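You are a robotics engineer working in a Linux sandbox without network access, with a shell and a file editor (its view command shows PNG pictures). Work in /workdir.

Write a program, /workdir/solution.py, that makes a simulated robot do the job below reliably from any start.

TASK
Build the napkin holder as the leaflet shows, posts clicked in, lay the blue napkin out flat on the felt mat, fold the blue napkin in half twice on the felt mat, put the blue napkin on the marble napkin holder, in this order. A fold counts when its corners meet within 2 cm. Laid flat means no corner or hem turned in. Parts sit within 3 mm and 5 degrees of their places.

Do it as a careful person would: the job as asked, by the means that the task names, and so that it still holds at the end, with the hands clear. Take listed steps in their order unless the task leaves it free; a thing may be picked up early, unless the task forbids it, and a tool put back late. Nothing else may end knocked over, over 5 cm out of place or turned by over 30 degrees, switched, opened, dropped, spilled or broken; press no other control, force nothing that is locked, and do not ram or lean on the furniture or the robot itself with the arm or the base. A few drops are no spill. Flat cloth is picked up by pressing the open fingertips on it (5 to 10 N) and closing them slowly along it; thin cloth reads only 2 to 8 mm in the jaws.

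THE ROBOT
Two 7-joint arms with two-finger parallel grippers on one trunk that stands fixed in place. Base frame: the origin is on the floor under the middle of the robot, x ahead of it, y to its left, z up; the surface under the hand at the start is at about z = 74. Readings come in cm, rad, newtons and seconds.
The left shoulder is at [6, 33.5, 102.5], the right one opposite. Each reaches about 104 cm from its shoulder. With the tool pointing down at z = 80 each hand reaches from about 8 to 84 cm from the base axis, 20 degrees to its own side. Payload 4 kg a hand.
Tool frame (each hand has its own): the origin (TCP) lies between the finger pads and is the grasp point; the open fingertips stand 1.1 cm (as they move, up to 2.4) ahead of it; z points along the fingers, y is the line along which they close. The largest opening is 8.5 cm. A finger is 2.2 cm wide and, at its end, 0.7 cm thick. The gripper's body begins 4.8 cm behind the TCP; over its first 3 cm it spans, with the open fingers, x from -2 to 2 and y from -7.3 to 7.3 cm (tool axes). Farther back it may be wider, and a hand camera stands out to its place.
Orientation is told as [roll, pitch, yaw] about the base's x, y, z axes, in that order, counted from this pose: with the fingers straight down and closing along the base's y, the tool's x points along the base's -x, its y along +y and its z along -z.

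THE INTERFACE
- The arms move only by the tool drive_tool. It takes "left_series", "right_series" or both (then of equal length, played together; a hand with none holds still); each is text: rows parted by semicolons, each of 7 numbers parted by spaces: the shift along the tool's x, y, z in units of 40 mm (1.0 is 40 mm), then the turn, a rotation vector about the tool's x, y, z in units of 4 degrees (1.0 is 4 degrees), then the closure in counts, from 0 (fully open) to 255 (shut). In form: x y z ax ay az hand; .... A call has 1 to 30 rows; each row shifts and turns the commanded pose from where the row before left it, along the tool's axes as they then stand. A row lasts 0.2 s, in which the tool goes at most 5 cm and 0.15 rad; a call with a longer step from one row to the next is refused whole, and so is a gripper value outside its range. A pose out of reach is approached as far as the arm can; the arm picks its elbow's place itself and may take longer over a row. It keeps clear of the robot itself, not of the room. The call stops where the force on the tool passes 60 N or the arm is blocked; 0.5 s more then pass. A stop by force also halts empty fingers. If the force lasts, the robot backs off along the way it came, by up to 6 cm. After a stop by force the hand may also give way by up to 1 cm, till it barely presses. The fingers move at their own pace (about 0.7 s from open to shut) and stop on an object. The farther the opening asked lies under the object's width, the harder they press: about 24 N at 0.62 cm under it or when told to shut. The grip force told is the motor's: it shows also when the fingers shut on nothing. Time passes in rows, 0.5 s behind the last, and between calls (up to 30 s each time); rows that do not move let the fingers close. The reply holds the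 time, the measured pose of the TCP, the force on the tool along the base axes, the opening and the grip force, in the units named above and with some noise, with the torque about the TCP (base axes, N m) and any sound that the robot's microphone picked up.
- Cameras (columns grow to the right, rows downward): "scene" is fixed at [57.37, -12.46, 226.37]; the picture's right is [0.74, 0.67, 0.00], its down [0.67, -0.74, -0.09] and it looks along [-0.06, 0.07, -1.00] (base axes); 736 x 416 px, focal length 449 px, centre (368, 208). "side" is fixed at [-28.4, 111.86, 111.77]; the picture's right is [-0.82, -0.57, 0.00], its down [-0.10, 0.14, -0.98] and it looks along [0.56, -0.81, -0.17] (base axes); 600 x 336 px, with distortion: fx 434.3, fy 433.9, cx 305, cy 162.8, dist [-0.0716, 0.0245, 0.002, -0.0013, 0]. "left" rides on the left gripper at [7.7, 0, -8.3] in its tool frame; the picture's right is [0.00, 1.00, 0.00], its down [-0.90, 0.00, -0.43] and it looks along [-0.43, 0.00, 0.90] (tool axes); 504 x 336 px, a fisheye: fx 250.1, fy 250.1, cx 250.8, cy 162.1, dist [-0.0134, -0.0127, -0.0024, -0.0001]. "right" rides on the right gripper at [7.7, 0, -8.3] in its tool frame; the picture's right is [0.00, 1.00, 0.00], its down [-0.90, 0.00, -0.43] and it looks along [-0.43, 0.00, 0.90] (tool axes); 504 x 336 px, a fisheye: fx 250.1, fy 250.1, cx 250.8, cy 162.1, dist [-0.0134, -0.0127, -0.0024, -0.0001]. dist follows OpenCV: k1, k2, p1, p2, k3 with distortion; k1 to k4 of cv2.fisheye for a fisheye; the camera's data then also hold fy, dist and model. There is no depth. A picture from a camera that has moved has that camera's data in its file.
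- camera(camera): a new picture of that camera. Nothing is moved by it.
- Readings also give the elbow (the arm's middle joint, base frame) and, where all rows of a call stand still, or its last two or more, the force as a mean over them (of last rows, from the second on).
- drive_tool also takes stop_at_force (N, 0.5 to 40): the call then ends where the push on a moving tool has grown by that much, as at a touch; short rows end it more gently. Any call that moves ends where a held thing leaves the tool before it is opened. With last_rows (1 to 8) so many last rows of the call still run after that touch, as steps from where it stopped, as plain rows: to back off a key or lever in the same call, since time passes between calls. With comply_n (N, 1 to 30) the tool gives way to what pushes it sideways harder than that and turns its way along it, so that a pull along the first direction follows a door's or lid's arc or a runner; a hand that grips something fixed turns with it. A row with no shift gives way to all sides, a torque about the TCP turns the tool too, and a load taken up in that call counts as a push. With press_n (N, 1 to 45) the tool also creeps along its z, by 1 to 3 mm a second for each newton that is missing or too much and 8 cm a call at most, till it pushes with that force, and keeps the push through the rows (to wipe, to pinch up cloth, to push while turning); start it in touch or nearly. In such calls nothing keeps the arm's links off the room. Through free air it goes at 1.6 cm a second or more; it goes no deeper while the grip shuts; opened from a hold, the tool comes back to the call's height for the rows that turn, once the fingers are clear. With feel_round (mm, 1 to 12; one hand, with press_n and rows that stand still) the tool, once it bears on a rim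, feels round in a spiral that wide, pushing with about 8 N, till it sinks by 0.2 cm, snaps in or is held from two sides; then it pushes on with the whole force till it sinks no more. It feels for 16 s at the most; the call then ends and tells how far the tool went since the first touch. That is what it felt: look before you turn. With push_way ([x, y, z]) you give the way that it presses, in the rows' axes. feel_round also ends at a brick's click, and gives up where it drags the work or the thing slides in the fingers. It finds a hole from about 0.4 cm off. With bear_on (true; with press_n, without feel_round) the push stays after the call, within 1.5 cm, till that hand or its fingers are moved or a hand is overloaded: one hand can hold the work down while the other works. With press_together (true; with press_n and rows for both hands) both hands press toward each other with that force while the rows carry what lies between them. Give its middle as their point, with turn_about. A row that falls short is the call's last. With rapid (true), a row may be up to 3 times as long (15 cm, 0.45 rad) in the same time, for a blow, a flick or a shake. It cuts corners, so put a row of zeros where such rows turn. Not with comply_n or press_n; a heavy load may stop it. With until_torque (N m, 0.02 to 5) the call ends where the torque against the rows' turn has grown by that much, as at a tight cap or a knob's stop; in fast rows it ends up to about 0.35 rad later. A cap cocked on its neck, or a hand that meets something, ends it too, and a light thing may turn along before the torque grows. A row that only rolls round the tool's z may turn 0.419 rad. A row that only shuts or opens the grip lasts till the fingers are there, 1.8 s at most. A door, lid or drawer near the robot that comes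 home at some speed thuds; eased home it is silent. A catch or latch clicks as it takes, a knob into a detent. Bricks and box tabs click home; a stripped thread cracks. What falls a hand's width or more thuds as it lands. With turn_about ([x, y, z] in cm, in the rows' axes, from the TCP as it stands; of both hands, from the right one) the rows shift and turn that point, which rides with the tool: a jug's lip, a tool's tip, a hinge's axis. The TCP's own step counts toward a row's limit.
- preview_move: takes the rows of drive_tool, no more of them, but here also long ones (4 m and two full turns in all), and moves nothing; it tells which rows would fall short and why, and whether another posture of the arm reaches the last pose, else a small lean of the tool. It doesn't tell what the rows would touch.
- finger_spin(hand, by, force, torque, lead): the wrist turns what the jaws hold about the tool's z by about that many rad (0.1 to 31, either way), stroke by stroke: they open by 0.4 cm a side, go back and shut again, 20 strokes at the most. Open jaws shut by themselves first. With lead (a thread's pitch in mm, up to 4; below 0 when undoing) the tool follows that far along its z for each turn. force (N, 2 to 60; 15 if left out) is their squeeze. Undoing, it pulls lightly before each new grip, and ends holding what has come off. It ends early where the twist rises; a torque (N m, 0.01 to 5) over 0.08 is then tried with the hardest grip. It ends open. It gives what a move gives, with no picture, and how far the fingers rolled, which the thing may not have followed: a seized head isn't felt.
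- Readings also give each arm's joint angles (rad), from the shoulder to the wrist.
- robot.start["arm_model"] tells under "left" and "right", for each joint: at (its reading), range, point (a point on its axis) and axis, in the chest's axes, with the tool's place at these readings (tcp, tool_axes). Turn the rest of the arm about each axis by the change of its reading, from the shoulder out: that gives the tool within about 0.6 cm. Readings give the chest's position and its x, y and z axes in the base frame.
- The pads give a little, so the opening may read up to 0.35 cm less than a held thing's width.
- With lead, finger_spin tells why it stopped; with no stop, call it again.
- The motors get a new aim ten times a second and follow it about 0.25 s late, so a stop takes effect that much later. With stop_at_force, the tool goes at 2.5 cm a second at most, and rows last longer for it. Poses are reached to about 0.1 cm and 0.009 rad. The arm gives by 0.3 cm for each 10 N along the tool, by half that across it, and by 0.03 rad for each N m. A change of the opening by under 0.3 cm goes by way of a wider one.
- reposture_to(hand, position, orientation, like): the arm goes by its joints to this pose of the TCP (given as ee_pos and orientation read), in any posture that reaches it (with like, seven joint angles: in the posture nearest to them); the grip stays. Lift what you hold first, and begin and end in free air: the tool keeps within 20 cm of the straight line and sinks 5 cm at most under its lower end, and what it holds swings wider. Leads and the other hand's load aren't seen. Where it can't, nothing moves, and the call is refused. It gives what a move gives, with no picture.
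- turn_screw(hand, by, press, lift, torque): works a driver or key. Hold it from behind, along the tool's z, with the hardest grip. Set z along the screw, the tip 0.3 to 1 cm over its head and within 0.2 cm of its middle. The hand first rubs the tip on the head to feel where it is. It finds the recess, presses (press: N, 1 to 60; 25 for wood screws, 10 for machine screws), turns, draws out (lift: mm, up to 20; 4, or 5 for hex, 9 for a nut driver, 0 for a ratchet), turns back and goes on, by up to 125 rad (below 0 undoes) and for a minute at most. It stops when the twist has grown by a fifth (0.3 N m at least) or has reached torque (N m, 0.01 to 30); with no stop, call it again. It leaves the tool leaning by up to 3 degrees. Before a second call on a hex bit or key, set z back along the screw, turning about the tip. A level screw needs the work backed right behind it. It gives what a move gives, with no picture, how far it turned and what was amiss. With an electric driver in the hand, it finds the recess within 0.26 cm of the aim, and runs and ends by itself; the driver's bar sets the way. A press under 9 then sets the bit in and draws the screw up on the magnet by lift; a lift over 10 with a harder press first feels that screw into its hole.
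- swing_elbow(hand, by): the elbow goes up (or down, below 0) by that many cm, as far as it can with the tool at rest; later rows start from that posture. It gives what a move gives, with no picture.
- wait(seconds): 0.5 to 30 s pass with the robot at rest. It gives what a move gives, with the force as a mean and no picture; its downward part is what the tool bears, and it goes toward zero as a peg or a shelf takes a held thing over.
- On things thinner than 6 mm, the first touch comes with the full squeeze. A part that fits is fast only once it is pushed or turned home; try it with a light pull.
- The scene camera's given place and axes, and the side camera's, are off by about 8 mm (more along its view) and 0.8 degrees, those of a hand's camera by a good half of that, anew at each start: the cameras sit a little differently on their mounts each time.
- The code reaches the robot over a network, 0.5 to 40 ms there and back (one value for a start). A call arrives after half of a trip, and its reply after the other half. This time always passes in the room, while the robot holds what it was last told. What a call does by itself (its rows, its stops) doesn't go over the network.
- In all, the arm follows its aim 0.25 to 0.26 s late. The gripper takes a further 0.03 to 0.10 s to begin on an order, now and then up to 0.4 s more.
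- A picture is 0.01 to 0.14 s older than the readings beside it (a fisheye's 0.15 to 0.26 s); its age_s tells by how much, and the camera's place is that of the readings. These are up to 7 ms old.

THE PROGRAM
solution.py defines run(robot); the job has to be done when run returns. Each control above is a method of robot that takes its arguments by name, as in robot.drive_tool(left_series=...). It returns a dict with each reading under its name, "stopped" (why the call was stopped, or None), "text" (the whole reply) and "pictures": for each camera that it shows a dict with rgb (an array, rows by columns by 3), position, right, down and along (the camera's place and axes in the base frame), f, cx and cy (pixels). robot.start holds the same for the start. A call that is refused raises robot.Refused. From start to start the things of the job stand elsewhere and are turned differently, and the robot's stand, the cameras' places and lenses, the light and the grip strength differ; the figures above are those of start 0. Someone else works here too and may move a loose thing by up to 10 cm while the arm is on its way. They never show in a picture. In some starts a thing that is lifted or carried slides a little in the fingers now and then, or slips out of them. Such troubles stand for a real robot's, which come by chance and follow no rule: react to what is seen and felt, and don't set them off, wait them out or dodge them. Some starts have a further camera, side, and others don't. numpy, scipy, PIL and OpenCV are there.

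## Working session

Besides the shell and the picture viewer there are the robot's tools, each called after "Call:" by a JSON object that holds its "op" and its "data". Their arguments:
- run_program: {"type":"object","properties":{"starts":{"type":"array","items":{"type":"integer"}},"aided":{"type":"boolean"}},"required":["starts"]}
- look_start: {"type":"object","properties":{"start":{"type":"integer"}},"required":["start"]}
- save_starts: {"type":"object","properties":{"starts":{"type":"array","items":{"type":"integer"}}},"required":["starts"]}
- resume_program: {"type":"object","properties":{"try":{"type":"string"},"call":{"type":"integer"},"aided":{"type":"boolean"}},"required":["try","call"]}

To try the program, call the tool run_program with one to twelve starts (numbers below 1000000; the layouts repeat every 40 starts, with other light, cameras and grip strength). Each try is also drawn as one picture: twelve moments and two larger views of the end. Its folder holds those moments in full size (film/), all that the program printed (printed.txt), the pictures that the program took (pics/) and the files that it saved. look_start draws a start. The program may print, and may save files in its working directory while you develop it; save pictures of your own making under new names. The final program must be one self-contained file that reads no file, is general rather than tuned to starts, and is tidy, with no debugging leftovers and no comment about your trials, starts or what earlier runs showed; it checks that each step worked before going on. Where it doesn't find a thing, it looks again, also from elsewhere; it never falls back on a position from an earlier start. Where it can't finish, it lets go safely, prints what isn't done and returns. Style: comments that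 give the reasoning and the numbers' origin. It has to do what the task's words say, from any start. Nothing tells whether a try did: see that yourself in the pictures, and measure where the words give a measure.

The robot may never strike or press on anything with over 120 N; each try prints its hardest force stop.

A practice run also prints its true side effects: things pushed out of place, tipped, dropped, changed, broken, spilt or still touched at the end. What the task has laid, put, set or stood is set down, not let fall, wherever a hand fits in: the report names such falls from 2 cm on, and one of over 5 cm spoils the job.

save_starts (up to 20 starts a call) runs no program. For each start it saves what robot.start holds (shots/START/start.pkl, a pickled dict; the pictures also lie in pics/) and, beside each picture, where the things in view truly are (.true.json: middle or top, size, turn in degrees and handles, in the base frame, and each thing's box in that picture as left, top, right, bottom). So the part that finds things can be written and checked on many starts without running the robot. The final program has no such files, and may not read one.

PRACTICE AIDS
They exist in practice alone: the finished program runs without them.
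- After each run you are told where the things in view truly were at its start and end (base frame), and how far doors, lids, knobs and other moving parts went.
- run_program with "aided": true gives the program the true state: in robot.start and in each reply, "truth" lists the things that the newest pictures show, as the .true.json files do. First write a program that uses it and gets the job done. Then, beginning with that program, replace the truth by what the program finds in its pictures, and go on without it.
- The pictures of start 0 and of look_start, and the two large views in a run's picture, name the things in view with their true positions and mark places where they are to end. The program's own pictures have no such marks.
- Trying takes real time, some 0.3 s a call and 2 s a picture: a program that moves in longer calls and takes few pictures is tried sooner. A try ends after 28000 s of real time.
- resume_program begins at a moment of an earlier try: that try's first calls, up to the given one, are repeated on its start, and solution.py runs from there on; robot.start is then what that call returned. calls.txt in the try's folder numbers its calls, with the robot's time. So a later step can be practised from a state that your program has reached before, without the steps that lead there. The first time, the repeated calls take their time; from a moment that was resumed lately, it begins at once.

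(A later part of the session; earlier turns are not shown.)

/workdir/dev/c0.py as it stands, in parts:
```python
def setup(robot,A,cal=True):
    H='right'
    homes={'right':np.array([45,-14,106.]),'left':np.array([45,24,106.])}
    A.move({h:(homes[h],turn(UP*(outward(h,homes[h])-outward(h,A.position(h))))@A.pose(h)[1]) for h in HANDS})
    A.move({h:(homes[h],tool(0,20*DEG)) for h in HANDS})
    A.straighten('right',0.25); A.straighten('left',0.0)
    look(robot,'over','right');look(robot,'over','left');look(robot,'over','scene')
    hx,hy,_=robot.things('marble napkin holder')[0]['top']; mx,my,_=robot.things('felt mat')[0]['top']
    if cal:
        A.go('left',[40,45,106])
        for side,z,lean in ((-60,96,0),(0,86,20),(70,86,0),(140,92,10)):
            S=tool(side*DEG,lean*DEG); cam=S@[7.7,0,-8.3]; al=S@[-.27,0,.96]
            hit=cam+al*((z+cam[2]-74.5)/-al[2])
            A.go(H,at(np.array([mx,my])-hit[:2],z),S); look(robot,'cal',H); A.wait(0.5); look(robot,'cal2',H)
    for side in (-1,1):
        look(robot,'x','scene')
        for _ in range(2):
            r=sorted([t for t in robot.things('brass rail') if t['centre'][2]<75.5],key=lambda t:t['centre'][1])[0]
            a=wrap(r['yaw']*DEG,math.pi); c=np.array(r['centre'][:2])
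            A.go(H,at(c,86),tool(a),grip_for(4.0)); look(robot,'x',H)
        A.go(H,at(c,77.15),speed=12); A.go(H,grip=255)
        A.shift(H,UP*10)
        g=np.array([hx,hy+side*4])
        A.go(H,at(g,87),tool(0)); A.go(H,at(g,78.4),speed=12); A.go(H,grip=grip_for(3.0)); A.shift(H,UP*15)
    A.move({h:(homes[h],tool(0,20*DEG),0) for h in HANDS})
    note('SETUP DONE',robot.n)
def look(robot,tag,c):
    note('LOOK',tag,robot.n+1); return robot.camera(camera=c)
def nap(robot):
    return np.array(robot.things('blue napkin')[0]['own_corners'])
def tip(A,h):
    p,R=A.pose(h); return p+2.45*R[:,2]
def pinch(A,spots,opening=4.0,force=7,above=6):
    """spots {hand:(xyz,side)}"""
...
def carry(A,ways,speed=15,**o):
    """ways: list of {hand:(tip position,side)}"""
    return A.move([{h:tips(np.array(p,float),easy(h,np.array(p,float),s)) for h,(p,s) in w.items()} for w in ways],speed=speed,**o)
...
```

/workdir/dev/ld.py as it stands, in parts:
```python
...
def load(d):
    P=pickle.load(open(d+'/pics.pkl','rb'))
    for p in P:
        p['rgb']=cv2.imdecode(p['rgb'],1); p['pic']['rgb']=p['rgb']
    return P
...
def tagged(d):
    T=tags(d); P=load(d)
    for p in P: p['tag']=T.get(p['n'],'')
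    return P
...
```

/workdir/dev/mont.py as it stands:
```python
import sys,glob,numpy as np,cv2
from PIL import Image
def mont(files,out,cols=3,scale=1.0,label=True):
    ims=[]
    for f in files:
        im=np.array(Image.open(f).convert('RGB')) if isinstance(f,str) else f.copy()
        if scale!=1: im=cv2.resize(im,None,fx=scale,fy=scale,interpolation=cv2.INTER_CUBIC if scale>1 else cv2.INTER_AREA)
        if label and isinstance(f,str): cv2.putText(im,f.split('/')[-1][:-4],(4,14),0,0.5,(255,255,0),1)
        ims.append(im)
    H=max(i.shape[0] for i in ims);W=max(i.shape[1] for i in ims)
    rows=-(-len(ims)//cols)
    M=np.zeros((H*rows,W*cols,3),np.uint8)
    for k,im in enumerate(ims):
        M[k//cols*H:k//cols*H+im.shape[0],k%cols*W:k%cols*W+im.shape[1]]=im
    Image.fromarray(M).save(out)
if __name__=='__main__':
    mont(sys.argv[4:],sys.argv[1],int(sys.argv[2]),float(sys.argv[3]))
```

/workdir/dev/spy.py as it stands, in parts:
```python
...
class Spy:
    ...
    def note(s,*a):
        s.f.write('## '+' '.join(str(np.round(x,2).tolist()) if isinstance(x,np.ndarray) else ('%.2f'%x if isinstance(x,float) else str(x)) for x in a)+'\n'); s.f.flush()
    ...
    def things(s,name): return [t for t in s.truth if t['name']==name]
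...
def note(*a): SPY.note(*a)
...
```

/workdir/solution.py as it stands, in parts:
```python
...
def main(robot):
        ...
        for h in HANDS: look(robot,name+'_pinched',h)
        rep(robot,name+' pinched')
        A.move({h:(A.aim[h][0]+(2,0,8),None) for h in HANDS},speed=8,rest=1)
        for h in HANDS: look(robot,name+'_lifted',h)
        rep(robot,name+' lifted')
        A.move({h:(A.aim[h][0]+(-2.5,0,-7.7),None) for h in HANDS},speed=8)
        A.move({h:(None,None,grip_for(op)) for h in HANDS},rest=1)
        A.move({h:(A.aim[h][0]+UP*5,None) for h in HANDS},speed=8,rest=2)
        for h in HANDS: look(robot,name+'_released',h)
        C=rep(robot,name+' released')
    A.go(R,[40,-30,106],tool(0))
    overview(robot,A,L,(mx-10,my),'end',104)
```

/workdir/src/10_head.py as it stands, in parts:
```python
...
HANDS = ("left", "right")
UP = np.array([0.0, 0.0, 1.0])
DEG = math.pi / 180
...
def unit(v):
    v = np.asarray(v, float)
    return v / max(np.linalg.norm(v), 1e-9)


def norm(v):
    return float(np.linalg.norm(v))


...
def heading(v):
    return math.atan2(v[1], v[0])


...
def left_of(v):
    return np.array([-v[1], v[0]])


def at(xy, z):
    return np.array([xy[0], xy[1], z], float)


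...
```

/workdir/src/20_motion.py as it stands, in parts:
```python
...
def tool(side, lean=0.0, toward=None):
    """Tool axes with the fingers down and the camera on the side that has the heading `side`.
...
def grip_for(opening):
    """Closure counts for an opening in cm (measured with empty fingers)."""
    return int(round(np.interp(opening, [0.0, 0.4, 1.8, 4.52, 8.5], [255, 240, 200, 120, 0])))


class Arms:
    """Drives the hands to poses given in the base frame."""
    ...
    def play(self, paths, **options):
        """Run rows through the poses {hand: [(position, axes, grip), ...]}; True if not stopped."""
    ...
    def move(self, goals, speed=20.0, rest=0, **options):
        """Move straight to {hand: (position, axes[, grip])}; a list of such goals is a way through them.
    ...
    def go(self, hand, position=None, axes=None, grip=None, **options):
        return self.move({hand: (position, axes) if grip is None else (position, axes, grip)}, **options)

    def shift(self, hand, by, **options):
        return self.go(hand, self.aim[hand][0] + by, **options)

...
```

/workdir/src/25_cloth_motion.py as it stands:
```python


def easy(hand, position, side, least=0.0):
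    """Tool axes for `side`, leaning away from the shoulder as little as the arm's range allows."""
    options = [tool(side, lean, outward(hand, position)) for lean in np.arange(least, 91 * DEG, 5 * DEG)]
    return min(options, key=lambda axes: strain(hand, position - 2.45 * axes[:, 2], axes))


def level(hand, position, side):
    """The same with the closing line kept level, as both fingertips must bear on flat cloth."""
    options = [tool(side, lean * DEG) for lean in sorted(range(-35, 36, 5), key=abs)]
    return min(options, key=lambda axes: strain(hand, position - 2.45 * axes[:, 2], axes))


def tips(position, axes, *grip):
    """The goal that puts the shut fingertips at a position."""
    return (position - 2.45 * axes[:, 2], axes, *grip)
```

View /workdir/tmp/a.png

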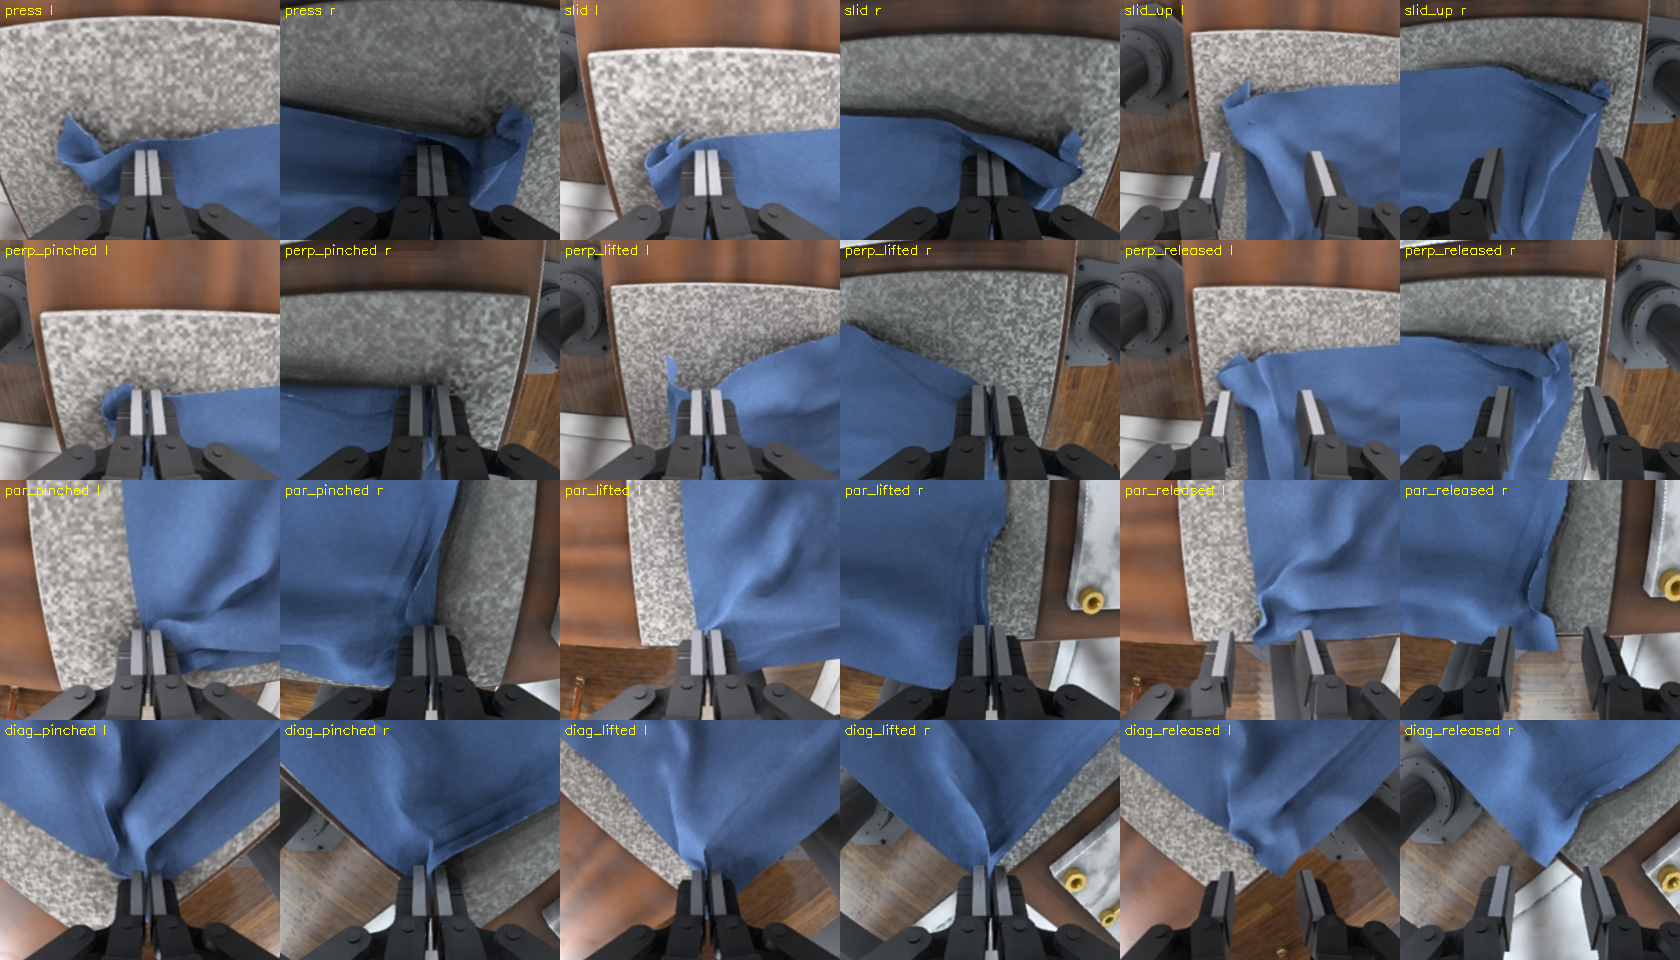

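View /workdir/tmp/b.png

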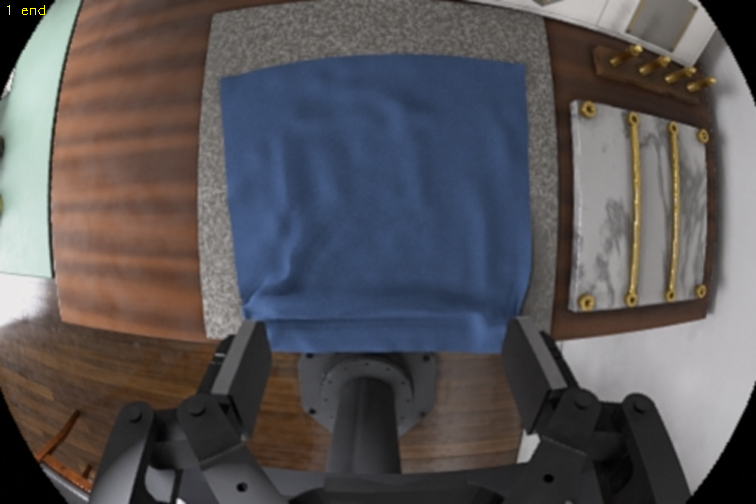

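```bash
cd /workdir; grep -n "223.4" runs/009_start1/calls.txt; cat >> dev/c0.py <<'E'
def rep(robot,tag):
    n=robot.things('blue napkin')[0]; C=np.array(n['own_corners']); 
    note('STATE',tag,C,n['lies_open'],'top',n['top_z'],'edges',np.linalg.norm(C-np.roll(C,1,0),axis=1))
    return C
E
cat > dev/c3.py <<'E'
def main(robot):
    A=Arms(robot); L,R='left','right'; D=DEG
    look(robot,'x','scene'); mx,my,_=robot.things('felt mat')[0]['top']
    sg={L:1,R:-1}
    def two(xx,z,d,yc=my): return {h:(at((xx,yc+sg[h]*d/2),z),-45*D*sg[h]) for h in HANDS}
    d=33.0
    carry(A,[two(mx-10,100,d-1),two(mx+12,113,d),two(mx+21,112,d)],speed=15,rest=3)
    look(robot,'hang','scene'); rep(robot,'hang')
    h=112-nap(robot)[:,2].min(); note('hang',h)
    carry(A,[two(mx+21,74.5+h+1,d)]+[two(mx+21-k*(h+1.5),74.5+(h+1)*(1-k)+0.5*k,d) for k in (.25,.5,.75,1)]+[two(mx-17.5,75.0,d)],speed=12)
    for h in HANDS: look(robot,'down',h)
    rep(robot,'down')
    A.move({h:(None,None,grip_for(3.5)) for h in HANDS},rest=1); A.move({h:(A.aim[h][0]+UP*6,None) for h in HANDS},rest=2)
    for h in HANDS: look(robot,'released',h)
    A.move({R:([40,-30,100],tool(0)),L:([mx-14,my,104],tool(0,20*D),0)},rest=2); look(robot,'flat',L)
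    C=rep(robot,'flat'); note('FLAT AT',robot.n)
    fold1(robot,A,C,mx,my)
def fold1(robot,A,C,mx,my,op=2.6,inset=1.4,tilt=40,over=0.0):
    L,R='left','right'; D=DEG; sg={L:1,R:-1}
    o=np.argsort(C[:,0]); near=sorted(C[o[:2]].tolist(),key=lambda c:c[1]); far=sorted(C[o[2:]].tolist(),key=lambda c:c[1])
    near={R:np.array(near[0][:2]),L:np.array(near[1][:2])}; far={R:np.array(far[0][:2]),L:np.array(far[1][:2])}
    P={h:near[h]+(inset,-inset*sg[h]) for h in HANDS}; Q={h:far[h]+(-inset+over,-(inset+0.3)*sg[h]) for h in HANDS}
    A.go(L,at(P[L],95),tool(-45*D))
    pinch(A,{h:(at(P[h],74.5),-45*D*sg[h]) for h in HANDS},opening=op)
    for h in HANDS: look(robot,'f1_pinched',h)
    half=norm(Q[L]-P[L])/2
    ways=[{h:(at(P[h]+(Q[h]-P[h])*k,74.9+z*half),-45*D*sg[h]) for h in HANDS} for k,z in ((.08,.25),(.25,.6),(.5,.88),(.75,.6),(.92,.25),(1,.03))]
    carry(A,ways,speed=10,rest=1)
    for h in HANDS: look(robot,'f1_down',h)
    rep(robot,'f1 down')
    A.move({h:(None,None,grip_for(3.5)) for h in HANDS},rest=1); A.move({h:(A.aim[h][0]+UP*6,None) for h in HANDS},rest=2)
    for h in HANDS: look(robot,'f1_released',h)
    A.move({R:([40,-30,100],tool(0)),L:([mx-8,my,100],tool(0,20*D),0)},rest=2); look(robot,'f1',L)
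    C=rep(robot,'f1'); note('F1 AT',robot.n)
    # second fold, one hand
    lf=C[np.argsort(C[:,1])[2:],:2].mean(0); rt=C[np.argsort(C[:,1])[:2],:2].mean(0)
    p=lf+(-9.0,-1.6); q=rt+(-9.0,1.2); half=norm(p-q)/2
    pinch(A,{L:(at(p,74.6),0)},opening=2.6); look(robot,'f2_pinched',L)
    carry(A,[{L:(at(p+(q-p)*k,75.2+z*half),0)} for k,z in ((.08,.25),(.25,.6),(.5,.88))],speed=10,rest=1); look(robot,'f2_mid',L); rep(robot,'f2 mid')
    carry(A,[{L:(at(p+(q-p)*k,75.2+z*half),0)} for k,z in ((.75,.6),(.92,.25),(1,.03))],speed=10,rest=1); look(robot,'f2_down',L)
    rep(robot,'f2 down')
    A.go(L,grip=grip_for(3.5),rest=1); A.shift(L,UP*6,rest=2); look(robot,'f2_released',L)
    A.go(L,[mx-6,my-6,96],tool(0,20*D),0,rest=2); look(robot,'f2',L); rep(robot,'f2')
E
cat src/10_head.py src/20_motion.py src/25_cloth_motion.py dev/spy.py dev/c0.py dev/c3.py > solution.py; python3 -c "import solution"
```

```text
151:151 223.4 s drive_tool
152:152 223.4 s camera
153:153 223.4 s camera
```

Call:
{"op": "resume_program", "data": {"try": "009_start1", "call": 151, "aided": true}}

```text
start 1: the program ran to its end; ended at 299 s after 45 calls; force stops 0; side effects: none; picture: runs/010_start1/film.png
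truly, at the start (base frame, cm): brass rail middle [63.0, -22.7, 75.0], turned -171.0 degrees; brass rail middle [56.7, -2.1, 75.0], turned -150.0 degrees; brass post middle [78.1, -34.2, 78.3], turned 89.0 degrees; brass post middle [78.0, -39.7, 78.3], turned 89.0 degrees; brass post middle [77.9, -45.2, 78.3], turned 89.0 degrees; brass post middle [77.9, -50.7, 78.3], turned 89.0 degrees; blue napkin middle [71.1, 32.0, 75.9], its own corners [[64.8, 30.7, 74.3], [72.5, 20.6, 74.2], [68.6, 38.1, 77.1], [67.8, 43.5, 74.1]], 19% lying open; felt mat top [62.8, -3.0, 74.5], turned -90.0 degrees; marble napkin holder top [58.5, -40.0, 75.5], turned -90.0 degrees; napkin holder middle [58.5, -40.0, 75.4], turned -90.0 degrees; post block middle [78.0, -42.4, 74.8], turned -1.0 degrees; napkin holder leaflet middle [92.9, -33.1, 87.3], turned -93.0 degrees
truly, at the end (base frame, cm): brass rail middle [58.4, -44.1, 76.1], turned 180.0 degrees; brass rail middle [58.4, -35.9, 76.1], turned -180.0 degrees; brass post middle [78.1, -34.2, 78.3], turned 89.0 degrees; brass post middle [78.0, -39.7, 78.3], turned 89.0 degrees; brass post middle [77.9, -45.2, 78.3], turned 89.0 degrees; brass post middle [77.9, -50.7, 78.3], turned 89.0 degrees; blue napkin middle [71.6, -8.2, 75.2], its own corners [[68.1, -7.2, 74.7], [74.8, -17.6, 74.8], [78.2, -19.1, 74.7], [66.4, -0.4, 76.4]], 24% lying open; felt mat top [62.8, -3.0, 74.5], turned -90.0 degrees; marble napkin holder top [58.5, -40.0, 75.5], turned -90.0 degrees; napkin holder middle [58.5, -40.0, 75.4], turned -90.0 degrees; napkin holder leaflet middle [92.9, -33.1, 87.3], turned -93.0 degrees; post block middle [78.0, -42.4, 74.8], turned -1.0 degrees
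```

```bash
cd /workdir; cat >> dev/ld.py <<'E'
def allpics(d,out='tmp/a.png',cols=4,scale=0.85,skip=('x',),crop=None):
    ims=[]
    for p in tagged(d):
        if p['cam']=='scene' or p['tag'] in skip: continue
        im=p['rgb'] if crop is None else p['rgb'][crop[1]:crop[3],crop[0]:crop[2]]
        im=cv2.resize(im,None,fx=scale,fy=scale,interpolation=cv2.INTER_AREA if scale<1 else cv2.INTER_CUBIC); cv2.putText(im,'%d %s %s'%(p['n'],p['tag'],p['cam'][0]),(4,14),0,0.45,(255,255,0),1); ims.append(im)
    mont(ims,out,cols)
E
cat > dev/lg.sh <<'E'
#!/bin/bash
grep -v -e LOOK -e pic# /workdir/runs/$1/log.txt | sed -E 's/ e-?[0-9]+,[0-9]+ q[-0-9.,]+//g; s/head pan, tilt: \[[^]]*\]//' | cut -c1-${2:-215}
E
chmod +x dev/lg.sh; python3 -c "
from dev.ld import *
allpics('runs/010_start1')"; dev/lg.sh 010_start1
```

```text
2 228.4 (14) drive  | L [82.28, 13.77, 113.9] [-23.0, 33.6, 127.8] F[-0.4, -0.7, -0.3] o0.20/30 | R [82.17, -19.39, 113.83] [25.5, 31.7, -127.4] F[0.7, 1.4, 0.4] o0.16/30 
## STATE hang [[83.1, 14.9, 109.8], [82.1, -20.3, 112.2], [89.9, -15.6, 84.6], [86.7, 15.3, 84.5]] 0.12 top 114.90 edges [25.56, 35.3, 29.06, 31.07]
## hang 27.50
4 234.1 (31) drive  | L [45.24, 13.42, 77.54] [0.0, 0.4, 135.0] F[0.7, -4.6, 0.3] o0.20/30 | R [45.31, -19.54, 77.37] [0.2, 0.3, -135.0] F[0.7, 3.8, -0.5] o0.16/30 
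## STATE down [[44.7, 14.3, 74.6], [44.2, -20.7, 76.3], [78.7, -18.9, 75.0], [76.6, 17.6, 74.7]] 0.91 top 77.00 edges [32.07, 35.04, 34.57, 36.56]
7 235.9 (37) drive  | L [45.24, 13.44, 77.54] [0.2, 0.5, 134.9] F[0.2, 0.5, 0.0] o3.49/0 | R [45.29, -19.54, 77.34] [0.1, 0.3, -135.0] F[-0.9, 0.4, -0.4] o3.48/0 
8 237.3 (39) drive  | L [45.29, 13.13, 83.6] [0.1, 0.0, 134.9] F[-1.4, -0.7, 0.2] o3.49/0 | R [45.31, -19.7, 83.28] [0.1, 0.0, -135.0] F[0.0, 1.0, 0.4] o3.48/0 
11 239.7 (42) drive  | L [49.02, -2.83, 103.84] [0.0, 19.9, -180.0] F[0.0, -0.2, -0.2] o8.53/0 | R [40.22, -30.15, 99.87] [0.2, 0.1, 179.9] F[0.2, 0.4, -0.8] o3.48/0 
## STATE flat [[42.8, 13.6, 74.6], [43.8, -20.9, 75.3], [78.7, -18.9, 75.0], [76.6, 17.6, 74.7]] 0.92 top 76.80 edges [34.04, 34.52, 34.96, 36.56]
## FLAT AT 12
13 241.4 (44) drive  | L [44.06, 12.24, 95.2] [0.0, 0.1, 135.0] F[0.0, -0.3, 0.4] o8.53/0 
14 243.3 (45) drive  | L [44.0, 12.25, 83.07] [-0.2, 0.1, 135.1] F[-0.2, -0.3, 0.0] o2.68/0 | R [45.07, -19.55, 82.59] [0.2, -0.1, -134.9] F[0.0, -0.2, 1.2] o2.65/0 
15 244.4 (45) drive  | L [44.05, 12.15, 78.58] [-0.2, 0.1, 135.1] F[-0.7, -0.9, -0.4] o2.68/0 
16 246.0 (48) drive {'stop_at_force': 4} | L [44.03, 12.26, 77.0] [-0.2, 0.1, 135.1] F[0.8, 0.3, 1.0] o2.68/0 stopped in row 5 (left hand): FORCE
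17 253.9 (63) drive {'press_n': 7} | L [44.16, 12.27, 77.03] [-0.2, 0.2, 135.0] F[-0.7, -0.2, 7.9] o0.22/5 
18 255.0 (65) drive  | R [45.21, -19.63, 78.54] [0.2, -0.1, -135.0] F[-0.2, 0.4, 0.6] o2.65/0 
19 256.5 (69) drive {'stop_at_force': 4} | R [45.22, -19.49, 77.02] [0.2, 0.0, -135.0] F[0.1, -0.5, 1.2] o2.65/0 stopped in row 5 (right hand): FORCE
20 265.1 (90) drive {'press_n': 7} | R [45.12, -19.31, 77.03] [-0.1, 0.5, -134.9] F[-0.6, 1.2, 6.3] o0.15/30 
23 270.6 (106) drive  | L [75.03, 15.73, 78.15] [-2.4, 4.4, 134.7] F[-1.4, -4.1, -0.1] o0.30/6 | R [77.02, -17.27, 77.64] [5.2, 8.1, -134.5] F[-0.4, 3.9, 0.9] o0.15/30 
## STATE f1 down [[73.6, 17.2, 76.0], [75.5, -18.4, 74.7], [78.2, -19.1, 74.8], [75.9, 17.6, 74.6]] 0.42 top 76.80 edges [2.72, 35.67, 2.79, 36.77]
26 272.9 (114) drive  | L [75.1, 15.66, 78.11] [-2.4, 4.5, 134.6] F[0.0, 0.2, -0.5] o3.55/0 | R [77.05, -17.16, 77.6] [5.1, 8.1, -134.5] F[0.4, 0.4, -0.2] o3.49/0 
27 274.2 (115) drive  | L [75.06, 15.89, 84.15] [-2.7, 4.3, 134.6] F[-0.6, -0.8, 0.3] o3.55/0 | R [76.88, -17.26, 83.44] [5.6, 8.0, -134.9] F[0.5, -0.1, 0.2] o3.49/0 
30 277.4 (118) drive  | L [54.91, -2.98, 100.05] [-0.3, 20.0, -179.9] F[-0.4, -0.3, 1.0] o8.53/0 | R [40.08, -30.46, 99.95] [-0.1, 0.0, -179.7] F[0.4, 0.5, -0.7] o3.49/0 
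## STATE f1 [[73.7, 17.0, 75.2], [74.7, -17.7, 74.8], [78.2, -19.1, 74.7], [75.9, 17.6, 74.6]] 0.43 top 76.60 edges [2.36, 34.72, 3.77, 36.77]
## F1 AT 31
32 280.1 (120) drive  | L [65.59, 15.92, 83.09] [-0.2, 0.1, -179.8] F[-0.1, 0.8, -0.1] o2.57/0 
33 282.0 (121) drive  | L [65.88, 15.84, 78.39] [-0.2, 0.0, -179.8] F[-0.8, 0.2, 0.7] o2.57/0 
34 283.5 (124) drive {'stop_at_force': 4} | L [65.9, 15.7, 77.06] [-0.2, 0.0, -179.8] F[0.0, 0.0, 0.8] o2.57/1 stopped in row 5 (left hand): FORCE
35 287.4 (134) drive {'press_n': 7} | L [65.92, 15.56, 77.09] [0.1, 0.2, -179.9] F[-2.3, -1.3, 7.5] o0.22/30 
37 290.8 (145) drive  | L [66.52, -0.56, 92.03] [2.5, 4.0, -179.7] F[0.1, 0.4, 0.8] o0.13/30 
## STATE f2 mid [[66.7, -2.4, 75.7], [74.7, -17.7, 74.8], [78.2, -19.1, 74.7], [65.3, 2.3, 75.0]] 0.28 top 90.80 edges [4.95, 17.29, 3.77, 24.99]
39 294.1 (158) drive  | L [66.72, -16.49, 77.64] [12.7, 15.1, -178.1] F[0.1, 0.4, 0.6] o0.13/30 
## STATE f2 down [[68.1, -7.3, 74.7], [74.8, -17.7, 74.8], [78.2, -19.1, 74.7], [66.4, -1.1, 76.2]] 0.23 top 78.70 edges [6.6, 12.37, 3.68, 21.58]
41 295.5 (163) drive  | L [66.75, -16.52, 77.57] [12.7, 15.1, -178.1] F[-0.1, 0.2, 1.0] o3.43/0 
42 296.8 (165) drive  | L [66.88, -16.46, 83.65] [12.7, 15.1, -178.1] F[-0.1, 0.5, -0.4] o3.49/0 
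44 298.8 (166) drive  | L [57.02, -9.04, 95.96] [0.1, 19.6, 179.9] F[0.3, -0.2, 1.1] o8.50/0 
## STATE f2 [[68.1, -7.2, 74.7], [74.8, -17.6, 74.8], [78.2, -19.1, 74.7], [66.4, -0.4, 76.4]] 0.24 top 78.40 edges [7.21, 12.37, 3.72, 22.18]
```

View /workdir/tmp/a.png

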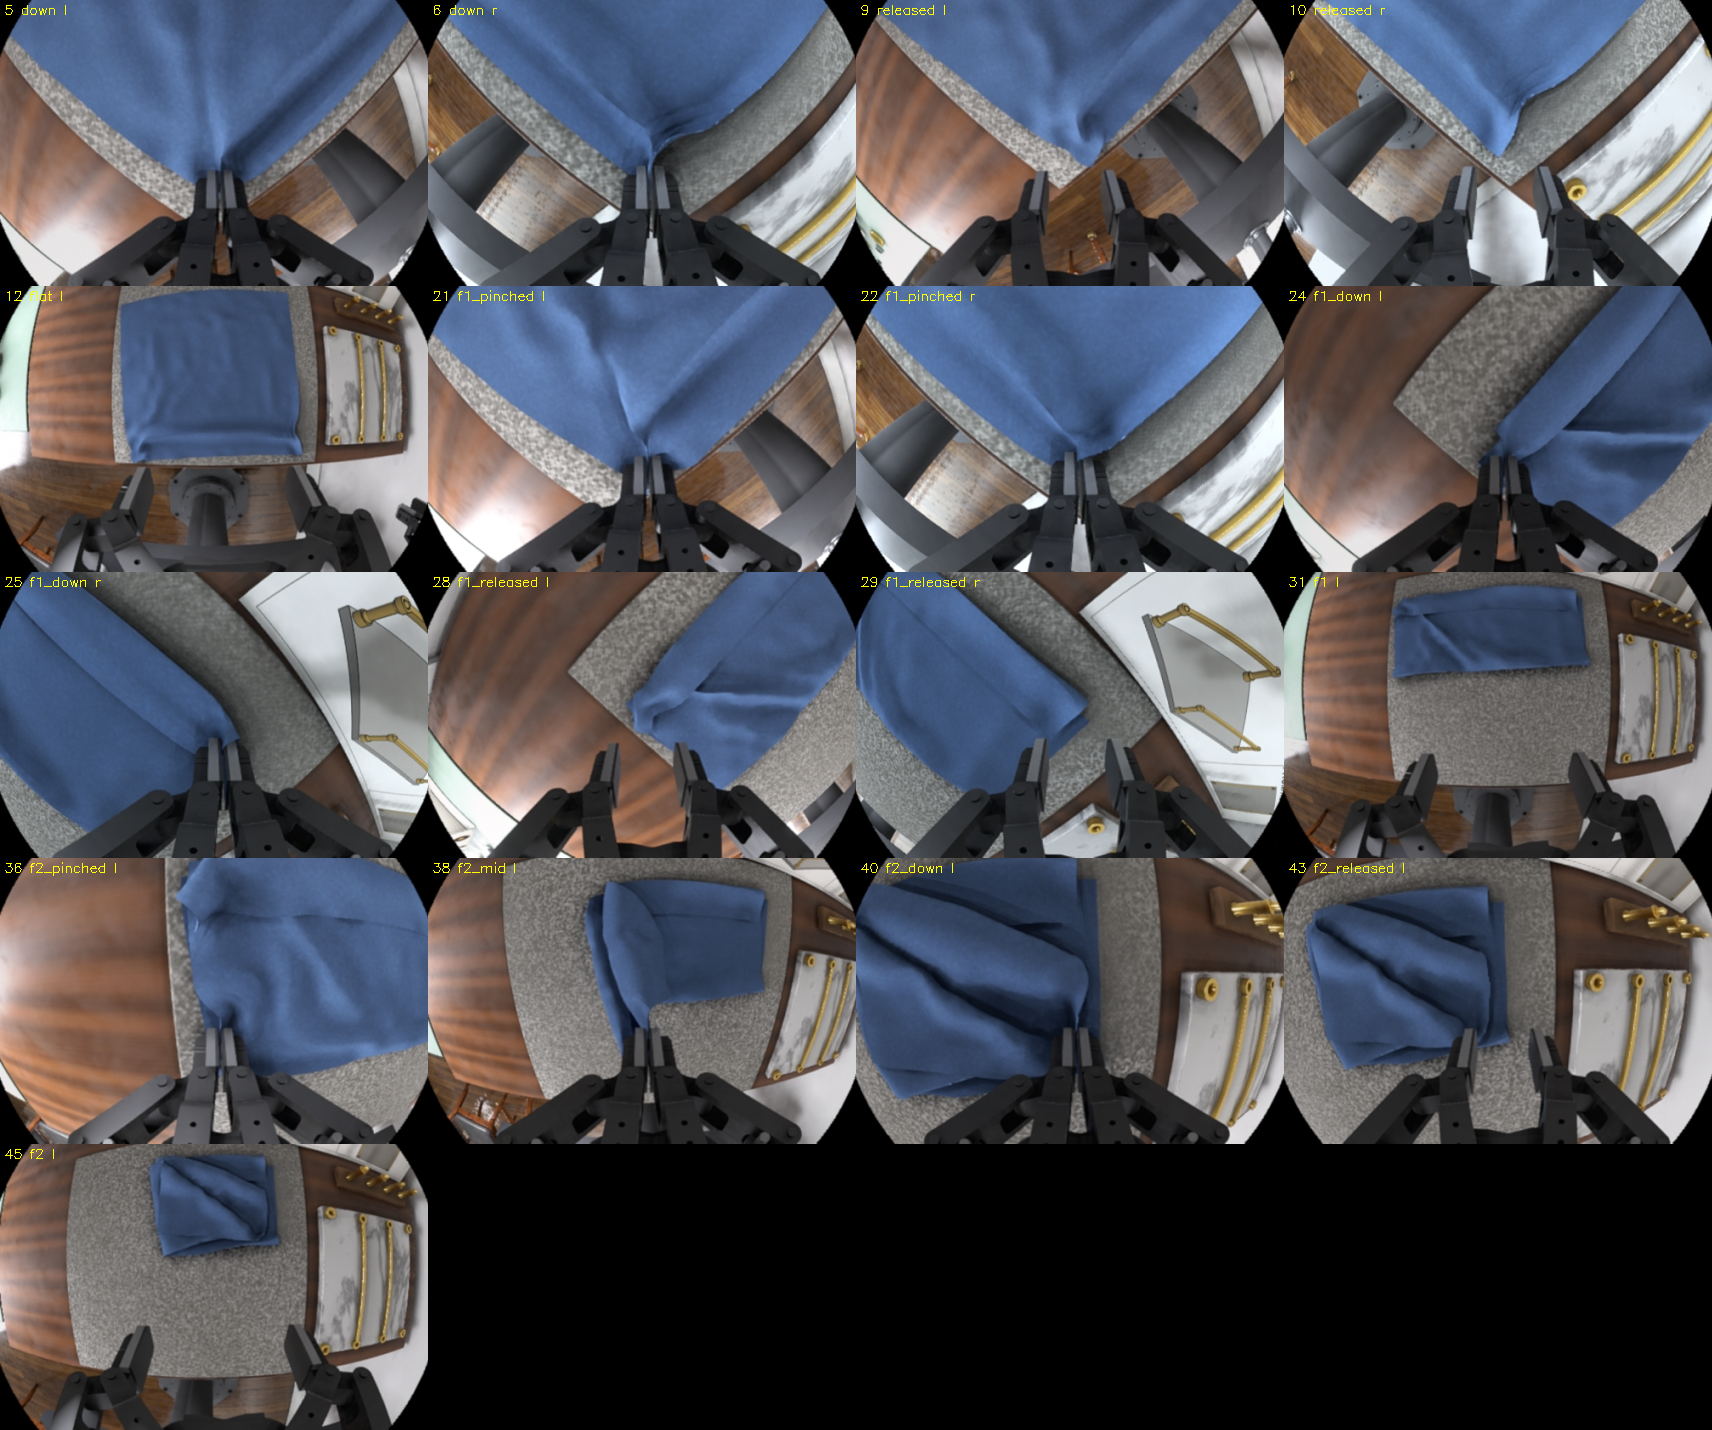

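```bash
cd /workdir; ls -l --time-style=full-iso runs/009_start1 runs/010_start1 | cut -c25-; ls -l --time-style=full-iso runs/010_start1/pics | head -3 | cut -c25-;  ls -l --time-style=full-iso tmp/a.png tmp/b.png| cut -c25-; cat shots/0/pics/*left.json | head -c 400; python3 - <<'E'
import pickle
s=pickle.load(open('/workdir/shots/0/start.pkl','rb')); print(s['arm_model']['left'])
E
```

```text
    3268 1970-01-01 00:00:00.000000000 +0000 calls.txt
    4096 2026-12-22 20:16:27.152783469 +0000 film
 1664584 1970-01-01 00:00:00.000000000 +0000 film.png
   12682 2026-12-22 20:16:09.700784252 +0000 log.txt
    4096 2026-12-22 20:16:09.684520492 +0000 pics
 6820983 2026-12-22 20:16:09.708784252 +0000 pics.pkl
       0 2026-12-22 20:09:10.129334353 +0000 printed.txt
   20050 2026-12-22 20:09:09.832747545 +0000 solution.py



    4017 1970-01-01 00:00:00.000000000 +0000 calls.txt
    4096 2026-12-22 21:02:42.340061077 +0000 film
 1667496 1970-01-01 00:00:00.000000000 +0000 film.png
    7911 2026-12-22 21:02:22.864061952 +0000 log.txt
    4096 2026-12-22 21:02:22.853205519 +0000 pics
 5386645 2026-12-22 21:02:22.872061952 +0000 pics.pkl
       0 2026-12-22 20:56:36.319517977 +0000 printed.txt
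   20935 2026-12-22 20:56:36.028235663 +0000 solution.py

    196 1970-01-01 00:00:00.000000000 +0000 183_scene.json
 466822 1970-01-01 00:00:00.000000000 +0000 183_scene.png
 2667468 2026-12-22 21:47:40.571939903 +0000 tmp/a.png
  381202 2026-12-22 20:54:53.580679889 +0000 tmp/b.png
{"position": [35.89, 14.59, 115.87], "right": [-0.0012, 1.0, 0.0006], "down": [0.9033, 0.0008, 0.4289], "along": [0.4289, 0.0011, -0.9033], "f": 250.1, "cx": 250.8, "cy": 162.1, "fy": 250.1, "dist": [-0.0134, -0.0127, -0.0024, -0.0001], "model": "fisheye", "age_s": 0.191}{'at': [-0.00489, 0.32341, -0.64577, 1.44059, 0.19391, 1.44182, 2.50088], 'range': [[-3.05433, 3.05433], [-2.19911, 2.19911], [-3.05433, 3.05433], [0.03491, 2.53073], [-3.05433, 3.05433], [-2.04204, 2.04204], [-3.05433, 3.05433]], 'point': [[6.0, 33.0, -12.84], [6.0, 33.54, 0.0], [12.68, 34.21, 19.95], [19.0, 33.73, 40.02], [35.21, 20.86, 37.46], [43.62, 14.57, 36.1], [43.61, 14.56, 19.35]], 'axis': [[0.0, 0.0, -1.0], [-0.005, 1.0, 0.0], [0.3178, 0.0016, 0.9482], [0.5666, 0.8015, -0.1912], [0.7951, -0.5928, -0.1286], [0.5977, 0.8017, -0.0001], [0.0, -0.0001, -1.0]], 'slides': [False, False, False, False, False, False, False], 'tcp': [43.61, 14.55, 5.15], 'tool_axes': [[-1.0, 0.0, 0.0], [0.0, 1.0, -0.0001], [0.0, -0.0001, -1.0]]}
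```

```bash
cd /workdir; grep -n " 239.7" runs/010_start1/calls.txt; cat >> dev/c0.py <<'E'
def pinch2(A,spots,force=6):
    """spots {hand:(xyz of the middle,axes,opening,drift)}"""
    A.move({h:tips(p+UP*5,ax,grip_for(o)) for h,(p,ax,o,d) in spots.items()})
    A.move({h:tips(p+UP*1.2,ax) for h,(p,ax,o,d) in spots.items()},speed=10)
    for h,(p,ax,o,d) in spots.items(): A.go(h,*tips(p-UP*0.8,ax),speed=3,stop_at_force=3)
    ks=np.r_[0,0,np.linspace(0,1,6)]
    A.play({h:[(A.aim[h][0]+at(d,0)*k,A.aim[h][1],grip_for(o*(1-k))) for k in ks] for h,(p,ax,o,d) in spots.items()},press_n=force)
E
cat > dev/c4.py <<'E'
def main(robot):
    A=Arms(robot); L,R='left','right'; D=DEG
    look(robot,'x','scene'); mx,my,_=robot.things('felt mat')[0]['top']
    sg={L:1,R:-1}; C=rep(robot,'begin')
    o=np.argsort(C[:,0]); near=sorted(C[o[:2]].tolist(),key=lambda c:c[1]); far=sorted(C[o[2:]].tolist(),key=lambda c:c[1])
    near={R:np.array(near[0][:2]),L:np.array(near[1][:2])}; far={R:np.array(far[0][:2]),L:np.array(far[1][:2])}
    u=unit(far[L]+far[R]-near[L]-near[R]); v=left_of(u); sd={h:heading(v*sg[h]) for h in HANDS}
    ins={L:1.7,R:0.8}; op={L:2.0,R:2.6}
    P={h:near[h]+u*ins[h]-v*sg[h]*1.2 for h in HANDS}
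    A.move({h:(at(P[h],95),tool(sd[h])) for h in HANDS})
    pinch2(A,{h:(at(P[h],74.5),tool(sd[h]),op[h],u*op[h]/2) for h in HANDS})
    for h in HANDS: look(robot,'pinched',h)
    rep(robot,'pinched')
    P={h:tip(A,h)[:2] for h in HANDS}
    Q={h:far[h]-u*(ins[h]+op[h]/2)-v*sg[h]*1.7 for h in HANDS}
    ways=[{h:(at(P[h]+(Q[h]-P[h])*k,74.5+z),sd[h]) for h in HANDS} for k,z in ((.04,3),(.25,8),(.5,10),(.75,5),(.92,1.5),(1,.6))]
    carry(A,ways,speed=10,rest=1)
    for h in HANDS: look(robot,'down',h)
    rep(robot,'down')
    A.play({h:[(A.aim[h][0]+at(u,0)*k*1.5,A.aim[h][1],grip_for(3*k)) for k in (.33,.66,1,1)] for h in HANDS})
    for h in HANDS: look(robot,'opened',h)
    rep(robot,'opened')
    A.move({h:(A.aim[h][0]+at(u,0)*2.5,None) for h in HANDS},speed=3,rest=1)
    for h in HANDS: look(robot,'swept',h)
    rep(robot,'swept')
    A.move({h:(A.aim[h][0]+at(u,0)*2.5,None) for h in HANDS},speed=3,rest=1)
    A.move({h:(A.aim[h][0]+UP*6-at(u,0)*3,None) for h in HANDS},rest=2)
    for h in HANDS: look(robot,'up',h)
    A.move({R:([40,-30,100],tool(0)),L:([mx-6,my,100],tool(0,20*D),0)},rest=2); look(robot,'f1',L)
    C=rep(robot,'f1'); note('F1 AT',robot.n)
E
cat src/10_head.py src/20_motion.py src/25_cloth_motion.py dev/spy.py dev/c0.py dev/c4.py > solution.py; python3 -c "import solution"
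```

```text
162:162 239.7 s drive_tool
163:163 239.7 s camera
```

Call:
{"op": "resume_program", "data": {"try": "010_start1", "call": 162, "aided": true}}

```text
start 1: the program ran to its end; ended at 265 s after 24 calls; force stops 0; side effects: none; picture: runs/011_start1/film.png
truly, at the start (base frame, cm): brass rail middle [63.0, -22.7, 75.0], turned -171.0 degrees; brass rail middle [56.7, -2.1, 75.0], turned -150.0 degrees; brass post middle [78.1, -34.2, 78.3], turned 89.0 degrees; brass post middle [78.0, -39.7, 78.3], turned 89.0 degrees; brass post middle [77.9, -45.2, 78.3], turned 89.0 degrees; brass post middle [77.9, -50.7, 78.3], turned 89.0 degrees; blue napkin middle [71.1, 32.0, 75.9], its own corners [[64.8, 30.7, 74.3], [72.5, 20.6, 74.2], [68.6, 38.1, 77.1], [67.8, 43.5, 74.1]], 19% lying open; felt mat top [62.8, -3.0, 74.5], turned -90.0 degrees; marble napkin holder top [58.5, -40.0, 75.5], turned -90.0 degrees; napkin holder middle [58.5, -40.0, 75.4], turned -90.0 degrees; post block middle [78.0, -42.4, 74.8], turned -1.0 degrees; napkin holder leaflet middle [92.9, -33.1, 87.3], turned -93.0 degrees
truly, at the end (base frame, cm): brass rail middle [58.4, -44.1, 76.1], turned 180.0 degrees; brass rail middle [58.4, -35.9, 76.1], turned -180.0 degrees; brass post middle [78.1, -34.2, 78.3], turned 89.0 degrees; brass post middle [78.0, -39.7, 78.3], turned 89.0 degrees; brass post middle [77.9, -45.2, 78.3], turned 89.0 degrees; brass post middle [77.9, -50.7, 78.3], turned 89.0 degrees; blue napkin middle [66.3, -1.9, 74.9], its own corners [[51.8, 6.2, 75.5], [76.6, -17.3, 76.9], [78.7, -18.8, 75.1], [76.5, 17.6, 74.7]], 56% lying open; felt mat top [62.8, -3.0, 74.5], turned -90.0 degrees; marble napkin holder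 top [58.5, -40.0, 75.5], turned -90.0 degrees; napkin holder middle [58.5, -40.0, 75.4], turned -90.0 degrees
```

```bash
cd /workdir; r=$(ls runs | tail -1); python3 -c "
from dev.ld import *
allpics('runs/$r')"; dev/lg.sh $r
```

```text
## STATE begin [[42.8, 13.6, 74.6], [43.8, -20.9, 75.3], [78.7, -18.9, 75.0], [76.6, 17.6, 74.7]] 0.92 top 76.80 edges [34.04, 34.52, 34.96, 36.56]
2 242.7 (4) drive  | L [44.29, 12.66, 95.15] [0.3, 0.0, -84.9] F[1.0, -0.1, 0.5] o8.49/0 | R [44.13, -19.65, 94.9] [0.0, -0.2, 94.9] F[0.4, -0.2, 0.1] o3.50/0 
3 244.2 (6) drive  | L [44.21, 12.5, 81.75] [0.1, 0.2, -84.8] F[0.3, 0.4, 0.1] o2.08/0 | R [44.64, -19.83, 82.05] [0.0, -0.1, 94.9] F[1.1, 0.0, -0.6] o2.73/0 
4 245.1 (7) drive  | L [44.77, 12.57, 78.29] [-0.4, 0.0, -85.3] F[-0.7, -0.1, 0.3] o2.08/0 | R [44.65, -19.73, 78.24] [0.1, -0.1, 94.9] F[-0.1, 0.5, 0.2] o2.73/0 
5 246.6 (12) drive {'stop_at_force': 3} | L [44.91, 12.61, 77.06] [-0.4, 0.0, -85.3] F[0.3, -0.4, 1.5] o2.08/1 stopped in row 4 (left hand): FORCE
6 248.0 (17) drive {'stop_at_force': 3} | R [44.7, -19.73, 77.01] [0.0, -0.1, 94.9] F[0.7, 0.3, 1.3] o2.73/0 stopped in row 4 (right hand): FORCE
7 250.1 (27) drive {'press_n': 6} | L [45.74, 12.66, 77.04] [-0.4, 0.1, -85.5] F[-2.5, 0.2, 7.5] o0.00/2 | R [45.71, -19.6, 77.04] [0.2, 0.0, 94.8] F[-3.3, -1.3, 6.7] o0.69/4 
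## STATE pinched [[44.9, 13.9, 74.5], [45.6, -20.3, 76.0], [78.7, -18.9, 75.0], [76.6, 17.6, 74.7]] 0.92 top 76.60 edges [31.92, 34.24, 33.14, 36.56]
10 255.3 (52) drive  | L [73.9, 15.82, 77.55] [4.8, -1.9, -85.1] F[-0.2, 0.4, 0.1] o0.00/0 | R [76.39, -17.34, 77.55] [-5.1, -0.9, 95.3] F[0.0, 0.9, -0.1] o0.12/30 
## STATE down [[51.8, 6.1, 75.5], [76.5, -17.2, 76.1], [78.7, -18.9, 74.9], [76.5, 17.6, 74.7]] 0.56 top 77.40 edges [27.26, 33.96, 3.03, 36.57]
13 256.7 (60) drive  | L [75.35, 16.08, 77.43] [4.9, -1.9, -85.1] F[-0.6, 0.5, -0.1] o3.01/0 | R [77.86, -17.28, 77.52] [-5.0, -0.9, 95.3] F[-1.0, 1.3, -0.2] o3.03/0 
## STATE opened [[51.8, 6.2, 75.5], [77.2, -17.0, 75.8], [78.7, -18.8, 75.1], [76.5, 17.6, 74.7]] 0.56 top 77.30 edges [27.22, 34.4, 2.45, 36.47]
16 258.4 (69) drive  | L [77.81, 16.36, 77.57] [4.9, -1.9, -85.1] F[0.3, -0.6, 1.1] o3.01/0 | R [80.4, -17.11, 77.56] [-5.2, -0.9, 95.3] F[0.8, -0.7, -0.9] o3.03/0 
## STATE swept [[51.8, 6.2, 75.5], [76.6, -17.3, 77.0], [78.7, -18.9, 75.0], [76.5, 17.6, 74.7]] 0.56 top 77.30 edges [27.22, 34.2, 3.31, 36.57]
19 259.7 (76) drive  | L [78.81, 16.36, 77.48] [4.9, -1.9, -85.1] F[0.6, 0.4, 0.5] o3.01/0 | R [80.64, -17.06, 77.56] [-5.6, -1.0, 95.3] F[0.3, 0.4, -0.2] o3.03/0 right hand out of reach, approached as far as the ar
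20 261.4 (79) drive  | L [75.99, 16.06, 83.62] [4.9, -1.9, -85.1] F[0.5, 0.4, -0.3] o3.01/0 | R [77.65, -17.24, 83.63] [-5.6, -1.0, 95.3] F[0.3, -0.7, -1.1] o3.03/0 
23 264.8 (84) drive  | L [57.05, -3.24, 100.05] [-0.2, 19.9, -179.7] F[-0.2, 0.8, 1.4] o8.55/0 | R [39.81, -29.74, 99.81] [0.0, 0.2, 179.9] F[0.2, -0.6, 0.6] o3.03/0 
## STATE f1 [[51.8, 6.2, 75.5], [76.6, -17.3, 76.9], [78.7, -18.8, 75.1], [76.5, 17.6, 74.7]] 0.56 top 77.30 edges [27.22, 34.19, 3.15, 36.47]
## F1 AT 24
```

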